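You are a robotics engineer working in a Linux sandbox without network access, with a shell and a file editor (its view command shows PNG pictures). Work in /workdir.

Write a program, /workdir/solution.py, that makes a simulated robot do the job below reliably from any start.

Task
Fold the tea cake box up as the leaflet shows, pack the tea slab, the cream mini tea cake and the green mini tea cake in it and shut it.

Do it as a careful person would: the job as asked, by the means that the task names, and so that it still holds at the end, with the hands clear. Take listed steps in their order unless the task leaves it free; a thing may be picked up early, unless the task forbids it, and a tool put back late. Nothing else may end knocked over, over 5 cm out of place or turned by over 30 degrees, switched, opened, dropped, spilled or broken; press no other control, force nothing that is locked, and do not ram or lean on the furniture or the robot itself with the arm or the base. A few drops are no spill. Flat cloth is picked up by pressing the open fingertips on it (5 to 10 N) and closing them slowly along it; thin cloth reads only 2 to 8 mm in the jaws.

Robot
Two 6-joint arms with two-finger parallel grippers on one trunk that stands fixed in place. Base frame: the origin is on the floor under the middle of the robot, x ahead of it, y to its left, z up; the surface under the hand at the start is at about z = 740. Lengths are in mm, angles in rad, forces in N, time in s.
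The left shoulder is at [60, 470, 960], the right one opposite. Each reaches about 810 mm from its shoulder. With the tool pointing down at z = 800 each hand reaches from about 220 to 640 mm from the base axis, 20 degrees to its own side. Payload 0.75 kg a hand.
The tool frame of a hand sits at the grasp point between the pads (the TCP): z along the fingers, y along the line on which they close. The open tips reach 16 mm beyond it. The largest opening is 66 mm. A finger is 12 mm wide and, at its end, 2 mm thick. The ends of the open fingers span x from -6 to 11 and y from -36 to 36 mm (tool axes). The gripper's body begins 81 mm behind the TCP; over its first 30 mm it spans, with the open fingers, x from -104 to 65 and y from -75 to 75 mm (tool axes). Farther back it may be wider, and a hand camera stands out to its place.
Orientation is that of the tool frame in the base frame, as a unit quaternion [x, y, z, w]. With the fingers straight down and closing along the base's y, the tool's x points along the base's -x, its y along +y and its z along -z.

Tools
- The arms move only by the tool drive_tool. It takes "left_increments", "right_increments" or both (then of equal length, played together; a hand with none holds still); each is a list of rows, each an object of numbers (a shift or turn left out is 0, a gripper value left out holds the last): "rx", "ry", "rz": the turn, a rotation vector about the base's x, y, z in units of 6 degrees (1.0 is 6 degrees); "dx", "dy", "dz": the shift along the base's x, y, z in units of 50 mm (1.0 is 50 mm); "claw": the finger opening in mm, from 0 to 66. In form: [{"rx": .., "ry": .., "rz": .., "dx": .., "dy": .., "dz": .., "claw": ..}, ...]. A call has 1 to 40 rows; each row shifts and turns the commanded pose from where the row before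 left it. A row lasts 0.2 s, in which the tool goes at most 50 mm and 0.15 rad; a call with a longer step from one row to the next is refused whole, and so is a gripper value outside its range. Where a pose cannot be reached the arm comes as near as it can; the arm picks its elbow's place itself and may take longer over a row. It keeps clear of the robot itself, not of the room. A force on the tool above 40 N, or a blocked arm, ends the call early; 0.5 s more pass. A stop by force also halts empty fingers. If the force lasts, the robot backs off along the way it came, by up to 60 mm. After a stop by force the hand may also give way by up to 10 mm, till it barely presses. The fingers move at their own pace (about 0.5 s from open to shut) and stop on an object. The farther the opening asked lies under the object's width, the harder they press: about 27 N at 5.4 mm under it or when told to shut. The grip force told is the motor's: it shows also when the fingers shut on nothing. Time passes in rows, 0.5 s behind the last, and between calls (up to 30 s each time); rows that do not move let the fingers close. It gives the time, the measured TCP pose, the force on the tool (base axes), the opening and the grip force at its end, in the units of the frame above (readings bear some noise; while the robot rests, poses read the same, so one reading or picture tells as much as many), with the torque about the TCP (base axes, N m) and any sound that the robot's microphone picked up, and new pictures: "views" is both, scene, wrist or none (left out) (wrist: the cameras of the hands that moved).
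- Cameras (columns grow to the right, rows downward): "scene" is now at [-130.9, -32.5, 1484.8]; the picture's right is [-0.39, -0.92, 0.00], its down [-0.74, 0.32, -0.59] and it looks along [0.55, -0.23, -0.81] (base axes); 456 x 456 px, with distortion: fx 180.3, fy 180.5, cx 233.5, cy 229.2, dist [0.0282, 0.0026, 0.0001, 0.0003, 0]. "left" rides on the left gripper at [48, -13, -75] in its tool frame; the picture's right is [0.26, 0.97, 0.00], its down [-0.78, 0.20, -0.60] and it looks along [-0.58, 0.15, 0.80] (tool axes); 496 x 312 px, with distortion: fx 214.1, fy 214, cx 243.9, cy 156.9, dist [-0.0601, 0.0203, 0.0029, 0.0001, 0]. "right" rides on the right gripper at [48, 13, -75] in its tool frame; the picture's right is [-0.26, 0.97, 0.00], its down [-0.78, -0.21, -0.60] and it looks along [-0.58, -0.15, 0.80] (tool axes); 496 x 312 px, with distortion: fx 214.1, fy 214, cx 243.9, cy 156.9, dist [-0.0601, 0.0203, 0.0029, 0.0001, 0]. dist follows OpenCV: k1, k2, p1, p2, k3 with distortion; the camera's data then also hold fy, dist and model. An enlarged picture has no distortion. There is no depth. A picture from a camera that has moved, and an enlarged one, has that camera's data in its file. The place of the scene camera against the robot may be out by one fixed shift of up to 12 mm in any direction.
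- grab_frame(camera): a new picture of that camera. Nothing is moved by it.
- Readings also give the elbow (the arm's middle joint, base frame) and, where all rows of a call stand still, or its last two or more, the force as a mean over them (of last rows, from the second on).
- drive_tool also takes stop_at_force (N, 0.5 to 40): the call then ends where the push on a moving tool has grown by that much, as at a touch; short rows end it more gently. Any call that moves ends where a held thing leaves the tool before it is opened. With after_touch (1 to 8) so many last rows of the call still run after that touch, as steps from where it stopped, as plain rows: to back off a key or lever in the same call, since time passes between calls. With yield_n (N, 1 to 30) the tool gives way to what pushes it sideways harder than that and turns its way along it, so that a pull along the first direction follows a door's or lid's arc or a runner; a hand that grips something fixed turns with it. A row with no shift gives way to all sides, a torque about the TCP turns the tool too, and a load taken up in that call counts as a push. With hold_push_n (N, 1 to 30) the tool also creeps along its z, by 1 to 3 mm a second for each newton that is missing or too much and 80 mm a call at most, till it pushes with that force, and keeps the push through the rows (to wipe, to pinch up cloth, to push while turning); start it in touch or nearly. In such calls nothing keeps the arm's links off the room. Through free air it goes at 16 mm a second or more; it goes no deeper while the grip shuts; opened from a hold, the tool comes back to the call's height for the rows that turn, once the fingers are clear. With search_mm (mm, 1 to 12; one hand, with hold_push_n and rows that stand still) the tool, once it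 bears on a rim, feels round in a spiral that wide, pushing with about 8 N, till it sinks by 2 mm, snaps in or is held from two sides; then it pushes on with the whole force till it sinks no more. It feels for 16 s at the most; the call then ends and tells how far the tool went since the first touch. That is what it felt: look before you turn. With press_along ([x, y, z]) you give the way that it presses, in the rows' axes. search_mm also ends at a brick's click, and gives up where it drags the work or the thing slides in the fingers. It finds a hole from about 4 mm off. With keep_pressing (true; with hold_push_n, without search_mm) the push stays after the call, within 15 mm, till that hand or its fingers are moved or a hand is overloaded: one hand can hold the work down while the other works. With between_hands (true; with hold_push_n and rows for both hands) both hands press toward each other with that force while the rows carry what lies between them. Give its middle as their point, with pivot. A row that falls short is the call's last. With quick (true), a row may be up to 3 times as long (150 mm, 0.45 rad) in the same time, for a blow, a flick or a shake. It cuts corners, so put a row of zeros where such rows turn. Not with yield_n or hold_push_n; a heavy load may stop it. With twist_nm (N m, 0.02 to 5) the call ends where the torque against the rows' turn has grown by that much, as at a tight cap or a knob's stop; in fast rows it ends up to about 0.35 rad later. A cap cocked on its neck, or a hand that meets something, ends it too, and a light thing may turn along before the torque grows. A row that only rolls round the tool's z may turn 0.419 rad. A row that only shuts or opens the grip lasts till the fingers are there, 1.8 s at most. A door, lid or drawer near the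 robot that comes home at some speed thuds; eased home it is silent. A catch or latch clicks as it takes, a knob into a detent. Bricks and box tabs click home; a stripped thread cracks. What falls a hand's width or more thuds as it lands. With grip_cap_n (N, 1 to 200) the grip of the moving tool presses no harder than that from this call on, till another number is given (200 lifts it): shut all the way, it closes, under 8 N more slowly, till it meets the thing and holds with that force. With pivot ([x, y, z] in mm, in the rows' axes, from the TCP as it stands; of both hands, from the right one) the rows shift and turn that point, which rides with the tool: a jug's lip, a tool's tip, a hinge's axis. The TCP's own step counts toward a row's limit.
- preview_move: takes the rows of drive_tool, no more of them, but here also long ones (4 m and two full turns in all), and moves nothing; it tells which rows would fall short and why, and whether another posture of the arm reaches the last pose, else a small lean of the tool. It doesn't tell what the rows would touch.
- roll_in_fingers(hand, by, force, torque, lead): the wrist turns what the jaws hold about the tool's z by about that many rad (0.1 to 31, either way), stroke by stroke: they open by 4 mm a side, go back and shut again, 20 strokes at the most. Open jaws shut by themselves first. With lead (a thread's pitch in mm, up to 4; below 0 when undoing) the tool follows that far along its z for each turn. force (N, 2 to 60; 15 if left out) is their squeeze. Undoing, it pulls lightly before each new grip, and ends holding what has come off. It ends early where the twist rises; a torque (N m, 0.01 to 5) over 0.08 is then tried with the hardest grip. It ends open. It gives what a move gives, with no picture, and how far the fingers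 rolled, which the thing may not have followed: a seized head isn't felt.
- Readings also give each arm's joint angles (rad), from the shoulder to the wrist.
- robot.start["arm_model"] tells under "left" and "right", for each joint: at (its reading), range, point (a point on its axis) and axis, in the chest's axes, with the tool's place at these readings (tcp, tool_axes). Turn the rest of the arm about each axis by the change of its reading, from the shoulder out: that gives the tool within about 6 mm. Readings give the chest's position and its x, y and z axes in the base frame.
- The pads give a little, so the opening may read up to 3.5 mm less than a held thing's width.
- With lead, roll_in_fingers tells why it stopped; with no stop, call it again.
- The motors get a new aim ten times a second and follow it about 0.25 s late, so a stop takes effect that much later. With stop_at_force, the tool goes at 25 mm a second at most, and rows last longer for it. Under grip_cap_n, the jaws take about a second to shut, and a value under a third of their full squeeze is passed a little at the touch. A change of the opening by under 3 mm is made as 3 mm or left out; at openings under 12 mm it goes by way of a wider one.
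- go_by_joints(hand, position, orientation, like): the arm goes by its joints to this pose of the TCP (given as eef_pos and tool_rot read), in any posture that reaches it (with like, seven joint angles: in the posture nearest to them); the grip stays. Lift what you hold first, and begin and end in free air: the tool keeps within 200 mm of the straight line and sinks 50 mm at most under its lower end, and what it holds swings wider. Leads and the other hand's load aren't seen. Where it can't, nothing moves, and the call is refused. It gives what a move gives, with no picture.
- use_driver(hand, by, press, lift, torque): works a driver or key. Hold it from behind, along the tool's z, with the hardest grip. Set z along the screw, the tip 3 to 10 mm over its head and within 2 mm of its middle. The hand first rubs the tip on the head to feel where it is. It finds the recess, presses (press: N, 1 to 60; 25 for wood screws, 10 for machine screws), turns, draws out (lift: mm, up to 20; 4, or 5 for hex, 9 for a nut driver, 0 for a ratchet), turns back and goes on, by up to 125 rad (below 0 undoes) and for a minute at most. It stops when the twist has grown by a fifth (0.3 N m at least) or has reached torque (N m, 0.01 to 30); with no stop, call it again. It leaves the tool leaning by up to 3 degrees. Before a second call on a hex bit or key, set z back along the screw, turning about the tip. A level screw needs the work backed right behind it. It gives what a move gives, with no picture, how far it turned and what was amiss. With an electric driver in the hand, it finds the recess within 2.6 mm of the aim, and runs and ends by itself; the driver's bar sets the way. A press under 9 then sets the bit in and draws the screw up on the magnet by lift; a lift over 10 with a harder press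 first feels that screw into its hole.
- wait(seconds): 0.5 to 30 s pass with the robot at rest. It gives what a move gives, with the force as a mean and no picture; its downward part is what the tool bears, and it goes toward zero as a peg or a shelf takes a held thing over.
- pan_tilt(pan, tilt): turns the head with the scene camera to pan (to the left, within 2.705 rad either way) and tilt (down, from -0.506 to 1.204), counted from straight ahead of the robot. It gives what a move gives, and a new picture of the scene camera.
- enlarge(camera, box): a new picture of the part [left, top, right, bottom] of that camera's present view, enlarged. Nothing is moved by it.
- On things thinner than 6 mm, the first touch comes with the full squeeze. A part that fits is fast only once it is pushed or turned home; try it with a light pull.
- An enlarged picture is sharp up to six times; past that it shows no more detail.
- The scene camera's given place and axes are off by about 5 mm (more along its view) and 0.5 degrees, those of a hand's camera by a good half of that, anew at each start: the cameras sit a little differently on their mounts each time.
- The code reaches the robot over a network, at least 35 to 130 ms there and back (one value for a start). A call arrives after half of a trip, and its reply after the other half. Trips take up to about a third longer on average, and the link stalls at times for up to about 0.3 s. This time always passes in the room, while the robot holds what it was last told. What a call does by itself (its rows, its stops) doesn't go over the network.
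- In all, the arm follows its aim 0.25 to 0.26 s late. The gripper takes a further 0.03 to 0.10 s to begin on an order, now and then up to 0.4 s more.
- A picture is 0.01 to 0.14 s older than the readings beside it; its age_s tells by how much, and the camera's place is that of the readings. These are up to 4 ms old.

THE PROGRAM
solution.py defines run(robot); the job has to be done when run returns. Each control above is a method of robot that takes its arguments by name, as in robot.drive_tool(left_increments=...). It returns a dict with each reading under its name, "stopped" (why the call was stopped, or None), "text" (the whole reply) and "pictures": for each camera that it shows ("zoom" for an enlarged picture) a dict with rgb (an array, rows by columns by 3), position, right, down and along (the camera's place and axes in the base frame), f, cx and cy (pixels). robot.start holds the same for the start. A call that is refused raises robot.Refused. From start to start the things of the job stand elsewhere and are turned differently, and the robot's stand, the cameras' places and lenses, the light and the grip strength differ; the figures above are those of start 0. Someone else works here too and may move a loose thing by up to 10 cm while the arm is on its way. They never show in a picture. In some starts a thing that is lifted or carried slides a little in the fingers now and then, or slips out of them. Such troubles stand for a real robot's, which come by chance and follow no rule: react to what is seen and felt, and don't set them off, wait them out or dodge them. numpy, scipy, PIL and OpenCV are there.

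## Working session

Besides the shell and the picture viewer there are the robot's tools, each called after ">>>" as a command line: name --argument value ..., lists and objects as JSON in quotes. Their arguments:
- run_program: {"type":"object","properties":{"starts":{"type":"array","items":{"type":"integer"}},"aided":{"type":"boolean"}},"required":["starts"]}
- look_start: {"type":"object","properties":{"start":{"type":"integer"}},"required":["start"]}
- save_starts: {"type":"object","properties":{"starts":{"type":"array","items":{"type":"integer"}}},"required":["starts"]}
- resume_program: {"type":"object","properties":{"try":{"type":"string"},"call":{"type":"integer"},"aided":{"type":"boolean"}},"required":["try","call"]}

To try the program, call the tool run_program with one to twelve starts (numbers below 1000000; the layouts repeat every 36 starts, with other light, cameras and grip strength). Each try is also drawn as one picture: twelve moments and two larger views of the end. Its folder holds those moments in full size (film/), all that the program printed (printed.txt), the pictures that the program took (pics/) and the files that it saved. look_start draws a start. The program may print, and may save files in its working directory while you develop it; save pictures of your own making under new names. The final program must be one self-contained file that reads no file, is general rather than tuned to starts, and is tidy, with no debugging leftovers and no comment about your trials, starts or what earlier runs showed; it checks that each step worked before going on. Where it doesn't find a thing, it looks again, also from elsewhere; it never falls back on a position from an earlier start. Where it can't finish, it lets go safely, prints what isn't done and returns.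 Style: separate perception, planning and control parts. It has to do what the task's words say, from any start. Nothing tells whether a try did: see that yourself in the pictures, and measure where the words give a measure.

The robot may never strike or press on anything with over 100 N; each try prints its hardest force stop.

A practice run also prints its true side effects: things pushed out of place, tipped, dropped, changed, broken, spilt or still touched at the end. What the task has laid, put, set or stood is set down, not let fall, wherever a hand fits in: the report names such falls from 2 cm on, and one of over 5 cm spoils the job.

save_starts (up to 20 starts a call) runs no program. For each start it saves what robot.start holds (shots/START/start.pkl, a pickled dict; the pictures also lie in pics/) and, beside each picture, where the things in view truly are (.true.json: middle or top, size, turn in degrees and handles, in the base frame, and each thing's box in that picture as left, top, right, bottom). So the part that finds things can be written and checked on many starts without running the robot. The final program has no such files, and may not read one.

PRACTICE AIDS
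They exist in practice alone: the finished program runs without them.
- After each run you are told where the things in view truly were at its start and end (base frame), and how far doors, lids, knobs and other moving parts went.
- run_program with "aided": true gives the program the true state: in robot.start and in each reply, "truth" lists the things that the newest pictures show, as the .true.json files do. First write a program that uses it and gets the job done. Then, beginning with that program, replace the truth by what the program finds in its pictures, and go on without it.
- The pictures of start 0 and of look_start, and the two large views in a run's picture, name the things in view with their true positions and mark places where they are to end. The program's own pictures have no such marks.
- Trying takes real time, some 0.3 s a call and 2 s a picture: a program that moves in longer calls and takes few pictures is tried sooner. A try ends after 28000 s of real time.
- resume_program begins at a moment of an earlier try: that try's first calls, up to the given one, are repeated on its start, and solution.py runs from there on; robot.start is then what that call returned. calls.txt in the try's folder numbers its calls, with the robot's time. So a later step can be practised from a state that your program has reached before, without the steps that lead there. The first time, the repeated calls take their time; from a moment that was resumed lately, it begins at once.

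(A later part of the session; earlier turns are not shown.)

```bash
cd /workdir && ls && ls dev
```

```text
dev
pics
runs
shots
solution.py
start0
arm.py
b.sh
base.py
body.py
box.py
cal1.py
cam.py
con.py
ctl.py
dbg.py
dry.py
e1.py
e10.py
e11.py
e12.py
e13.py
e14.py
e15.py
e16.py
e17.py
e18.py
e19.py
e2.py
e20.py
e21.py
e22.py
e23.py
e24.py
e25.py
e26.py
e27.py
e28.py
e29.py
e3.py
e30.py
e4.py
e5.py
e6.py
e7.py
e8.py
e9.py
fit0.py
kin.py
lib.py
m.py
ops.py
per.py
```

```bash
cd /workdir && cat dev/kin.py dev/body.py dev/box.py
```

```text
import copy
import re

import cv2
import numpy as np
from scipy.ndimage import map_coordinates
from scipy.spatial.transform import Rotation

X, Y, Z = np.eye(3)
TABLE = 740.0


def vec(*values):
    return np.array(values, float)


def unit(v):
    return np.asarray(v, float) / np.linalg.norm(v)


def sind(degrees):
    return np.sin(np.radians(degrees))


def cosd(degrees):
    return np.cos(np.radians(degrees))


def turn(axis, angle):
    """Rotation matrix for `angle` (rad) about a unit axis."""
    x, y, z = axis
    cross = np.array([[0, -z, y], [z, 0, -x], [-y, x, 0]], float)
    return np.eye(3) + np.sin(angle) * cross + (1 - np.cos(angle)) * cross @ cross


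def turnd(axis, degrees):
    return turn(axis, np.radians(degrees))


def rotvec(matrix):
    return Rotation.from_matrix(matrix).as_rotvec()


def from_rotvec(vector):
    return Rotation.from_rotvec(vector).as_matrix()


class Kinematics:
    """Forward and closed-form inverse kinematics of one six-joint arm."""

    LIMITS = np.array([[-3.054, 3.054], [-1.815, 1.221], [0.035, 3.106],
                       [-3.054, 3.054], [-1.832, 2.199], [-3.054, 3.054]])
    UPPER, OFFSET, FORE, HAND = 300.0, 59.55, 300.0, 199.7

    def __init__(self, side):
        self.side = side
        self.shoulder = vec(60, 470 * side, 960)
        elbow = self.shoulder + vec(self.OFFSET, 0, self.UPPER)
        wrist = elbow + self.FORE * Z
        self.points = np.array([self.shoulder, self.shoulder, elbow, wrist, wrist, wrist])
        self.axes = np.array([-side * Z, Y, Y, -side * Z, Y, -side * Z])
        self.tcp = wrist + self.HAND * Z

    def chain(self, q):
        """TCP position, tool axes, and each joint's point and axis."""
        rot, shift, points, axes = np.eye(3), np.zeros(3), [], []
        for point, axis, angle in zip(self.points, self.axes, q):
            points.append(rot @ point + shift)
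            axes.append(rot @ axis)
            step = turn(axis, angle)
            shift = shift + rot @ (point - step @ point)
            rot = rot @ step
        return rot @ self.tcp + shift, rot, np.array(points), np.array(axes)

    def forward(self, q):
        return self.chain(q)[:2]

    def torques(self, q, force, point):
        """Joint torques (N m) that make the tool push with `force` at `point`."""
        _, _, points, axes = self.chain(q)
        return np.cross(axes, point - points) @ force / 1000

    def sag(self, q):
        """How far the arm's weight bends the joints past their aim."""
        upper = (self.OFFSET * np.cos(q[1]) + self.UPPER * np.sin(q[1])) / self.FORE
        fore = np.sin(q[1] + q[2])
        return vec(0, 21.4 * upper + 7.9 * fore, 11.8 * fore, 0, 0, 0) / 1000

    def inverse(self, position, rot, near=None):
        """Joint angles for a pose, and by how many mm the pose lies out of reach."""
        wrist = position - rot[:, 2] * self.HAND - self.shoulder
        upper = np.hypot(self.OFFSET, self.UPPER)
        crook = np.arctan2(self.OFFSET, self.UPPER)
        span = np.linalg.norm(wrist)
        bend = np.arccos(np.clip((span ** 2 - upper ** 2 - self.FORE ** 2) / (2 * upper * self.FORE), -1, 1))
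        waist = -self.side * np.arctan2(wrist[1], wrist[0])
        lift = (np.arctan2(np.hypot(*wrist[:2]), wrist[2]) - crook
                - np.arctan2(self.FORE * np.sin(bend), upper + self.FORE * np.cos(bend)))
        m = (turn(self.axes[0], waist) @ turn(Y, lift + bend + crook)).T @ rot
        q = vec(waist, lift, bend + crook, -self.side * np.arctan2(m[1, 2], m[0, 2]),
                np.arccos(np.clip(m[2, 2], -1, 1)), -self.side * np.arctan2(m[2, 1], -m[2, 0]))
        flipped = (q * [1, 1, 1, 1, -1, 1] + np.pi * vec(1, 1, 1, 2, 1, 2)) % (2 * np.pi) - np.pi
        if near is not None and abs(flipped - near).sum() < abs(q - near).sum():
            q = flipped
        return q, span - upper - self.FORE


class Body:
    """The room that a hand takes up, as blocks in its tool frame."""

    def __init__(self, side, opening=66.0):
        half = opening / 2
        blocks = [(-20, 30, -75, 75, -104, -75), (-116, -38, -22, 22, -138, -93), (-40, 36, -36, 36, -225, -104),
                  (36, 64, -13 * side - 12, -13 * side + 12, -94, -70)]
        for x0, x1, inner, outer, z0, z1 in ((-7, 10, -1, 5, 4, 16), (-13, 13, 0, 11, -11, 4), (-21, 17, 1, 20, -32, -11),
                                             (-27, 24, 3, 26, -75, -32)):
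            blocks += [(x0, x1, half + inner, half + outer, z0, z1), (x0, x1, -half - outer, -half - inner, z0, z1)]
        blocks = np.array(blocks, float)
        self.low, self.high = blocks[:, ::2], blocks[:, 1::2]
        points = []
        for low, high in zip(self.low, self.high):
            axes = [np.linspace(a, b, 2 + int((b - a) / 25)) for a, b in zip(low, high)]
            points.append(np.stack(np.meshgrid(*axes), -1).reshape(-1, 3))
        self.points = np.vstack(points)

    def gap(self, pose, points):
        """Least distance from the hand at `pose` (TCP, axes) to the points."""
        local = ((points - pose[0]) @ pose[1])[:, None]
        over = np.maximum(self.low - local, local - self.high)
        return (np.linalg.norm(np.maximum(over, 0), axis=2) + np.minimum(over.max(2), 0)).min()

    def placed(self, pose):
        return self.points @ pose[1].T + pose[0]


CARD = 2.8
ENDS = {'near': -1, 'far': 1}


def both_halves(half):
    return half + [(-x, y) for x, y in half[::-1]]


def blank_panels():
    """The flat blank: each panel's parent, a point on its crease, the way it extends, and its outline.
    The origin is the middle of the floor; the front wall lies toward +y and the lid toward -y."""
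    panels = {
        'floor': (None, (0, 0), (0, 1), both_halves([(96.5, -66.5), (96.5, 66.5)])),
        'front': ('floor', (0, 66.5), (0, 1), both_halves([(97.7, 66.5), (97.7, 117.5)])),
        'top': ('front', (0, 117.5), (0, 1), both_halves([(94.3, 117.5), (94.3, 123.5)])),
        'inner': ('top', (0, 123.5), (0, 1),
                  both_halves([(94.3, 123.5), (91.3, 172), (71, 172), (69.5, 175), (37.5, 175), (36, 172)])),
        'back': ('floor', (0, -66.5), (0, -1), both_halves([(97.2, -117), (97.2, -66.5)])),
        'lid': ('back', (0, -117), (0, -1), both_halves([(92.7, -240), (92.7, -117)])),
        'flap': ('lid', (0, -240), (0, -1), both_halves([(75.5, -281), (87.5, -240)]))}
    for end, sign in ENDS.items():
        for name, parent, (x, y), (u, v), outline in (
                ('side', 'floor', (96.5, 0), (1, 0), [(96.5, -64), (147, -64), (147, 64), (96.5, 64)]),
                ('front ear', end + ' side', (0, 63), (0, 1),
                 [(100.5, 63), (145.3, 63), (145.3, 104.5), (135.5, 124), (100.5, 124)]),
                ('back ear', end + ' side', (0, -63), (0, -1),
                 [(100.5, -120.5), (135.5, -120.5), (145.3, -101), (145.3, -63), (100.5, -63)]),
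                ('wing', 'lid', (92.7, 0), (1, 0),
                 [(92.7, -233), (134.5, -216.5), (134.5, -169), (126, -153.5), (117, -140.5), (109.5, -131.5),
                  (100.3, -125.5), (92.7, -123.5)])):
            panels[f'{end} {name}'] = (parent, (sign * x, y), (sign * u, v), [(sign * a, b) for a, b in outline][::sign])
    return panels


class Box:
    """The tea cake box: where it stands on the table and how far each crease is folded, in degrees."""

    PANELS = blank_panels()
    SLOTS = [[(x, 58.2), (x, 63), (x + 37, 63), (x + 37, 58.2)] for x in (-72, 35)]

    def __init__(self, x, y, yaw, folds=()):
        self.centre, self.yaw, self.rot = vec(x, y, TABLE), yaw, turnd(Z, yaw)
        self.folds = dict(folds)

    def pose(self):
        return vec(*self.centre[:2], self.yaw)

    def at(self, *point):
        return self.centre + self.rot @ vec(*point)

    def local(self, point):
        return (point - self.centre) @ self.rot

    def frames(self):
        """For each panel, the turn and shift that take it from the flat blank to its place."""
        frames = {None: (self.rot, self.centre)}
        for name, (parent, crease, way, _) in self.PANELS.items():
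            rot, shift = frames[parent]
            if self.folds.get(name):
                fold, pivot = turnd(vec(way[1], -way[0], 0), self.folds[name]), vec(*crease, CARD / 2)
                rot, shift = rot @ fold, shift + rot @ (pivot - fold @ pivot)
            frames[name] = rot, shift
        return frames

    def faces(self):
        """The corners of both faces of every panel."""
        frames = self.frames()
        return [np.c_[panel[3], [z] * len(panel[3])] @ frames[name][0].T + frames[name][1]
                for name, panel in self.PANELS.items() for z in (0, CARD)]
```

```bash
cd /workdir && cat dev/per.py dev/con.py
```

```text
class Camera:
    """A picture with the place of the camera that took it."""

    def __init__(self, picture):
        self.rgb = np.asarray(picture['rgb'], np.float32)
        self.size = vec(*self.rgb.shape[1::-1])
        self.position = vec(*picture['position'])
        self.axes = Rotation.from_matrix(np.array([picture[key] for key in ('right', 'down', 'along')]).T).as_matrix()
        self.focal = vec(picture['f'], picture.get('fy') or picture['f'])
        self.middle = vec(picture['cx'], picture['cy'])
        self.dist = np.zeros(5) if picture.get('dist') is None else vec(*picture['dist'])

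    def moved(self, shift, spin, pivot):
        other, rot = copy.copy(self), from_rotvec(spin)
        other.position, other.axes = pivot + shift + rot @ (self.position - pivot), rot @ self.axes
        return other

    def project(self, points):
        local = (np.asarray(points, float) - self.position) @ self.axes
        x, y = np.moveaxis(local[..., :2] / np.maximum(local[..., 2:], 5), -1, 0)
        k1, k2, p1, p2, k3 = self.dist
        r2 = np.minimum(x * x + y * y, 3)
        scale = 1 + r2 * (k1 + r2 * (k2 + r2 * k3))
        bent = np.stack([x * scale + 2 * p1 * x * y + p2 * (r2 + 2 * x * x), y * scale + 2 * p2 * x * y + p1 * (r2 + 2 * y * y)], -1)
        return np.clip(bent * self.focal + self.middle, -1e4, 1e4)

    def rays(self, pixels):
        pixels = (np.asarray(pixels, float) - self.middle) / self.focal
        flat = cv2.undistortPoints(pixels.reshape(-1, 1, 2), np.eye(3), self.dist).reshape(pixels.shape)
        return np.concatenate([flat, np.ones_like(flat[..., :1])], -1) @ self.axes.T

    def on_level(self, pixels, z):
        rays = self.rays(pixels)
        return self.position + rays * (z - self.position[2]) / np.minimum(rays[..., 2:], -1e-3)

    def sees(self, pixels, margin=3):
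        return ((pixels > margin) & (pixels < self.size - 1 - margin)).all(-1)


def sample(image, pixels):
    return map_coordinates(image, [pixels[..., 1], pixels[..., 0]], order=1, mode='nearest')


def dotted(outline, spacing):
    """Points along a counter-clockwise outline, with the direction of the outline at each."""
    points, ways = [], []
    for a, b in zip(np.array(outline, float), np.roll(outline, -1, 0)):
        count = int(np.linalg.norm(b - a) / spacing + 0.3)
        points += [a + (b - a) * (k + 0.5) / count for k in range(count)]
        ways += [unit(b - a)] * count
    return np.array(points), np.array(ways)


def fit_edges(field, hidden, model, spread, reaches, start=None, least=0.2):
    """Fit a model's outline to the places where `field` drops.

    `model(values)` gives a function from values to the pixels of the outline's points, and their outward normals.
    Returns the values, and for each point that could be seen whether an edge lies on it.
    """
    values = np.zeros(len(spread)) if start is None else np.array(start, float)
    for reach in reaches:
        locate, normals = model(values)
        pixels = locate(values)
        steps = np.arange(-reach - 1, reach + 1.1, 0.5)
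        probes = pixels[:, None] + steps[:, None] * normals[:, None]
        levels = sample(field, probes)
        drops = (levels[:, :-4] - levels[:, 4:]) * (sample(hidden, probes[:, 2:-2]) < 0.5)
        best = (np.minimum(drops, 0.6) * (1 - 0.4 * abs(steps[2:-2]) / reach) + 0.3 * drops).argmax(1)
        near = np.clip(best[:, None] + np.arange(-2, 3), 0, drops.shape[1] - 1)
        weights = np.maximum(np.take_along_axis(drops, near, 1), 1e-6) ** 4
        found = drops[np.arange(len(best)), best] > least
        offsets = (steps[2:-2][near] * weights).sum(1) / weights.sum(1)
        slopes = np.array([((locate(values + nudge) - pixels) * normals).sum(1) * 50 for nudge in np.diag(spread) / 50]).T
        change = np.zeros(len(spread))
        for _ in range(5):
            misses = offsets - slopes @ change
            weight = found / (1 + (misses / max(reach / 4, 0.6)) ** 2) / max(reach / 2, 1.5) ** 2
            change = np.linalg.solve(slopes.T @ (slopes * weight[:, None]) + np.eye(len(spread)),
                                     slopes.T @ (offsets * weight) - values / spread)
        values = values + change * spread
    return values, (found & (abs(misses) < 1.2))[sample(hidden, pixels) < 0.5]


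class Outline:
    """The points of the box's edges that stand against the background, as a camera sees them."""

    EDGES = {name: dotted(panel[3], 4) for name, panel in Box.PANELS.items()}
    SLOT_EDGES = [dotted(slot, 4) for slot in Box.SLOTS]

    def __init__(self, camera, box):
        names, points, ways = [], [], []
        for name, (dots, along) in [*self.EDGES.items(), *(('floor', slot) for slot in self.SLOT_EDGES)]:
            names += [name] * len(dots)
            points.append(np.c_[dots, np.zeros(len(dots))])
            ways.append(np.c_[along, np.zeros(len(dots))])
        self.names, self.points, ways = np.array(names), np.vstack(points), np.vstack(ways)
        ups = self.placed(box, self.points + Z) - self.placed(box, self.points)
        facing = np.sign(((camera.position - self.placed(box, self.points)) * ups).sum(1))
        self.points[:, 2] = CARD * (facing > 0)
        pixels = camera.project(self.placed(box, self.points))
        along = camera.project(self.placed(box, self.points + ways)) - pixels
        normals = along[:, ::-1] * (-1, 1) * facing[:, None] / (np.linalg.norm(along, axis=1, keepdims=True) + 1e-9)
        cover = np.zeros((camera.rgb.shape[0] * 2, camera.rgb.shape[1] * 2), np.uint8)
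        frames = box.frames()
        for name, (dots, _) in self.EDGES.items():
            rot, shift = frames[name]
            corners = np.array(Box.PANELS[name][3], float)
            ring = np.concatenate([np.linspace(a, b, 6) for a, b in zip(corners, np.roll(corners, -1, 0))])
            height = CARD * ((camera.position - shift) @ rot[:, 2] > 0)
            rings = [ring] + (Box.SLOTS if name == 'floor' else [])
            cv2.fillPoly(cover, [np.int32((camera.project(np.c_[ring, [height] * len(ring)] @ rot.T + shift) * 2 + 0.5) * 16)
                                 for ring in rings], 1, shift=4)
        keep = camera.sees(pixels) & (np.linalg.norm(along, axis=1) > 0.2)
        for step in (1.2, 2):
            keep &= sample(cover, (pixels + step * normals) * 2 + 0.5) == 0
        keep &= sample(cover, (pixels - 2 * normals) * 2 + 0.5) == 1
        self.names, self.points, self.normals = self.names[keep], self.points[keep], normals[keep]

    def placed(self, box, points):
        placed = np.empty_like(points)
        for name, (rot, shift) in box.frames().items():
            mine = self.names == name
            placed[mine] = points[mine] @ rot.T + shift
        return placed

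    def pixels(self, camera, box):
        return camera.project(self.placed(box, self.points))

class Trouble(Exception):
    """A step did not go as planned."""


DOWN = np.diag([-1.0, 1.0, -1.0])


def attitude(facing, heading=0.0, lean=0.0):
    """Tool axes with the hand's camera block toward the bearing `facing` and the fingers
    leaning `lean` degrees from straight down toward the bearing `heading`."""
    return turnd(vec(sind(heading), -cosd(heading), 0), lean) @ turnd(Z, facing) @ DOWN


class Hand:
    """One arm. Turns poses into drive rows, making up for its soft, sticky joints."""

    JOINTS = [0, 1, 3, 4, 5, 6]
    SLACK = vec(4.9, 12.2, 8.9, 2.9, 3.0, 5.6) / 1000
    STIFFNESS = vec(69, 230, 225, 70, 40, 10)

    def __init__(self, name, reading):
        self.name = name
        self.kin = Kinematics(1 if name == 'left' else -1)
        self.fix_shift, self.fix_rot = np.zeros(3), np.eye(3)
        self.tip = vec(2.5, 0, 16)
        self.restart(reading)

    def note(self, reading):
        self.read_rot = Rotation.from_quat(reading[self.name + '_tool_rot']).as_matrix()
        self.read_position = np.array(reading[self.name + '_eef_pos'], float)
        near = np.array(reading[self.name + '_joint angles'])[self.JOINTS]
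        self.read_q = self.kin.inverse(self.read_position, self.read_rot, near)[0]
        self.opening = reading[self.name + '_opening']

    def restart(self, reading):
        """Take the measured pose as the commanded one, as the robot does after a stop."""
        self.note(reading)
        self.q, self.sent = self.read_q, self.read_q - self.kin.sag(self.read_q)
        self.drag, self.force = np.zeros(6), np.zeros(3)
        self.commanded, self.path = self.sent, []

    def pose_at(self, q):
        position, rot = self.kin.forward(q)
        true_rot = rot @ self.fix_rot
        return position + rot @ self.fix_shift + true_rot @ self.tip, true_rot

    def aim(self):
        return self.pose_at(self.q)

    def where(self):
        return self.pose_at(self.read_q)

    def solve(self, point, rot, near=None):
        read_rot = rot @ self.fix_rot.T
        q, short = self.kin.inverse(point - rot @ self.tip - read_rot @ self.fix_shift, read_rot, near)
        if short > -3 or (q < self.kin.LIMITS[:, 0] + 0.03).any() or (q > self.kin.LIMITS[:, 1] - 0.03).any():
            raise Trouble(f'the {self.name} hand cannot reach {np.round(point)} {np.degrees(q)} {short}')
        return q

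    def step(self, q, force=None, claw=None):
        """Queue the row that takes the joints to `q` while the tool pushes with `force`."""
        if force is not None:
            self.force = np.array(force, float)
        self.drag = np.clip(self.drag + (q - self.q) / 0.002, -1, 1)
        self.q = q
        sent = q - self.kin.sag(q) + self.SLACK * self.drag + self.kin.torques(q, self.force, self.aim()[0]) / self.STIFFNESS
        self.path += self.bridge(self.sent, sent, claw)
        self.sent = sent

    def bridge(self, start, end, claw):
        """Joint commands from `start` to `end`, each within one row's limits."""
        (p0, r0), (p1, r1) = self.kin.forward(start), self.kin.forward(end)
        parts = int(max(np.linalg.norm(p1 - p0) / 45, np.linalg.norm(rotvec(r1 @ r0.T)) / 0.14)) + 1
        return [(start + (end - start) * (part + 1) / parts, claw) for part in range(parts)]

    def rows(self, count):
        """The next `count` queued commands as increments."""
        rows, (p0, r0) = [], self.kin.forward(self.commanded)
        for command, claw in self.path[:count]:
            p1, r1 = self.kin.forward(command)
            values = np.r_[(p1 - p0) / 50, np.degrees(rotvec(r1 @ r0.T)) / 6]
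            rows.append(dict(zip(('dx', 'dy', 'dz', 'rx', 'ry', 'rz'), map(float, values))))
            if claw is not None:
                rows[-1]['claw'] = float(claw)
            p0, r0 = p1, r1
        return rows + [{'dx': 0.0}] * (count - len(rows))

    def played(self, count):
        if self.path:
            self.commanded, self.path = self.path[:count][-1][0], self.path[count:]

    def rejoin(self, count):
        """Go on from where a harmless stop after `count` rows has left the hand."""
        self.path = self.path[count:] or [(self.sent, None)]
        self.commanded = self.read_q - self.kin.sag(self.read_q)
        self.path[:1] = self.bridge(self.commanded, *self.path[0])

    def to(self, point, rot=None, force=None, claw=None):
        self.step(self.solve(point, self.aim()[1] if rot is None else rot, self.q), force, claw)

    def line(self, point, rot=None, pace=15.0, force=None, claw=None, rows=1):
        """Queue a straight move at `pace` mm a row; the push changes evenly on the way."""
        p0, r0 = self.aim()
        f0 = self.force
        f1 = f0 if force is None else np.array(force, float)
        spin = np.zeros(3) if rot is None else rotvec(rot @ r0.T)
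        count = max(rows, int(max(np.linalg.norm(point - p0) / pace, np.linalg.norm(spin) / 0.09)) + 1)
        for t in np.arange(1, count + 1) / count:
            self.to(p0 + (point - p0) * t, from_rotvec(spin * t) @ r0, f0 + (f1 - f0) * t, claw)

    def shift(self, by, **how):
        self.line(self.aim()[0] + by, **how)

    def swing(self, point, rot, claw=None):
        """Queue a move through free air along a straight line in joint space."""
        q0, q1 = self.q, self.solve(point, rot)
        poses = [self.kin.forward(q0 + (q1 - q0) * t) for t in np.linspace(0, 1, 11)]
        count = 2 + int(10 * max(max(np.linalg.norm(a[0] - b[0]) / 35, np.linalg.norm(rotvec(a[1] @ b[1].T)) / 0.125)
                                 for a, b in zip(poses, poses[1:])))
        for t in np.arange(1, count + 1) / count:
            self.step(q0 + (q1 - q0) * t, np.zeros(3), claw)

    def trim(self):
        """Queue rows that take out what is left between the planned and the measured joints."""
        q, error = self.q, self.q - self.read_q
        self.q = q - error * (abs(error) > 0.002)
        self.step(q)
        self.step(q)


class Driver:
    """Plays the rows that the hands have queued."""

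    def __init__(self, robot):
        self.robot = robot
        self.reading = robot.start
        self.left, self.right = self.hands = [Hand(name, robot.start) for name in ('left', 'right')]
        self.sounds = ''

    def go(self, **options):
        while any(hand.path for hand in self.hands):
            count = min(40, max(len(hand.path) for hand in self.hands))
            rows = {hand.name + '_increments': hand.rows(count) for hand in self.hands if hand.path}
            self.reading = reading = self.robot.drive_tool(**rows, **options)
            self.sounds += ' '.join(line for line in reading['text'].splitlines() if re.search('click|thud|crack|sound|heard', line))
            for hand in self.hands:
                hand.note(reading)
            stop = reading['stopped'] or ''.join(str(value) for key, value in reading.items() if 'reach' in key)
            if 'held thing left' in stop:
                print('   (held thing left)')
                for hand in self.hands:
                    hand.rejoin(int(re.search(r'row (\d+)', stop).group(1)) - 1)
            elif stop:
                print('!!', stop)
                for hand in self.hands:
                    hand.restart(reading)
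                raise Trouble(f'a move was cut short ({stop})')
            else:
                for hand in self.hands:
                    hand.played(count)

    def settle(self, *hands):
        self.go()
        for hand in hands:
            hand.trim()
        self.go()


    def zero(self):
        """Find where the robot's commanded poses lie, by a small slow move there and back."""
        self.go()
        errors = []
        for sign in (1, -1):
            for hand in self.hands:
                q = hand.q
                for t in (-3, -6, -5, -4, -3, -2, -1, 0):
                    hand.step(q + sign * t * vec(1, 1, -1, 1, 1, -1) * 0.006)
            self.go()
            errors.append([hand.read_q - hand.q for hand in self.hands])
        for hand, error in zip(self.hands, np.mean(errors, 0)):
            hand.commanded = hand.sent = hand.sent + error
            print('zero', hand.name, error * 1000)
```

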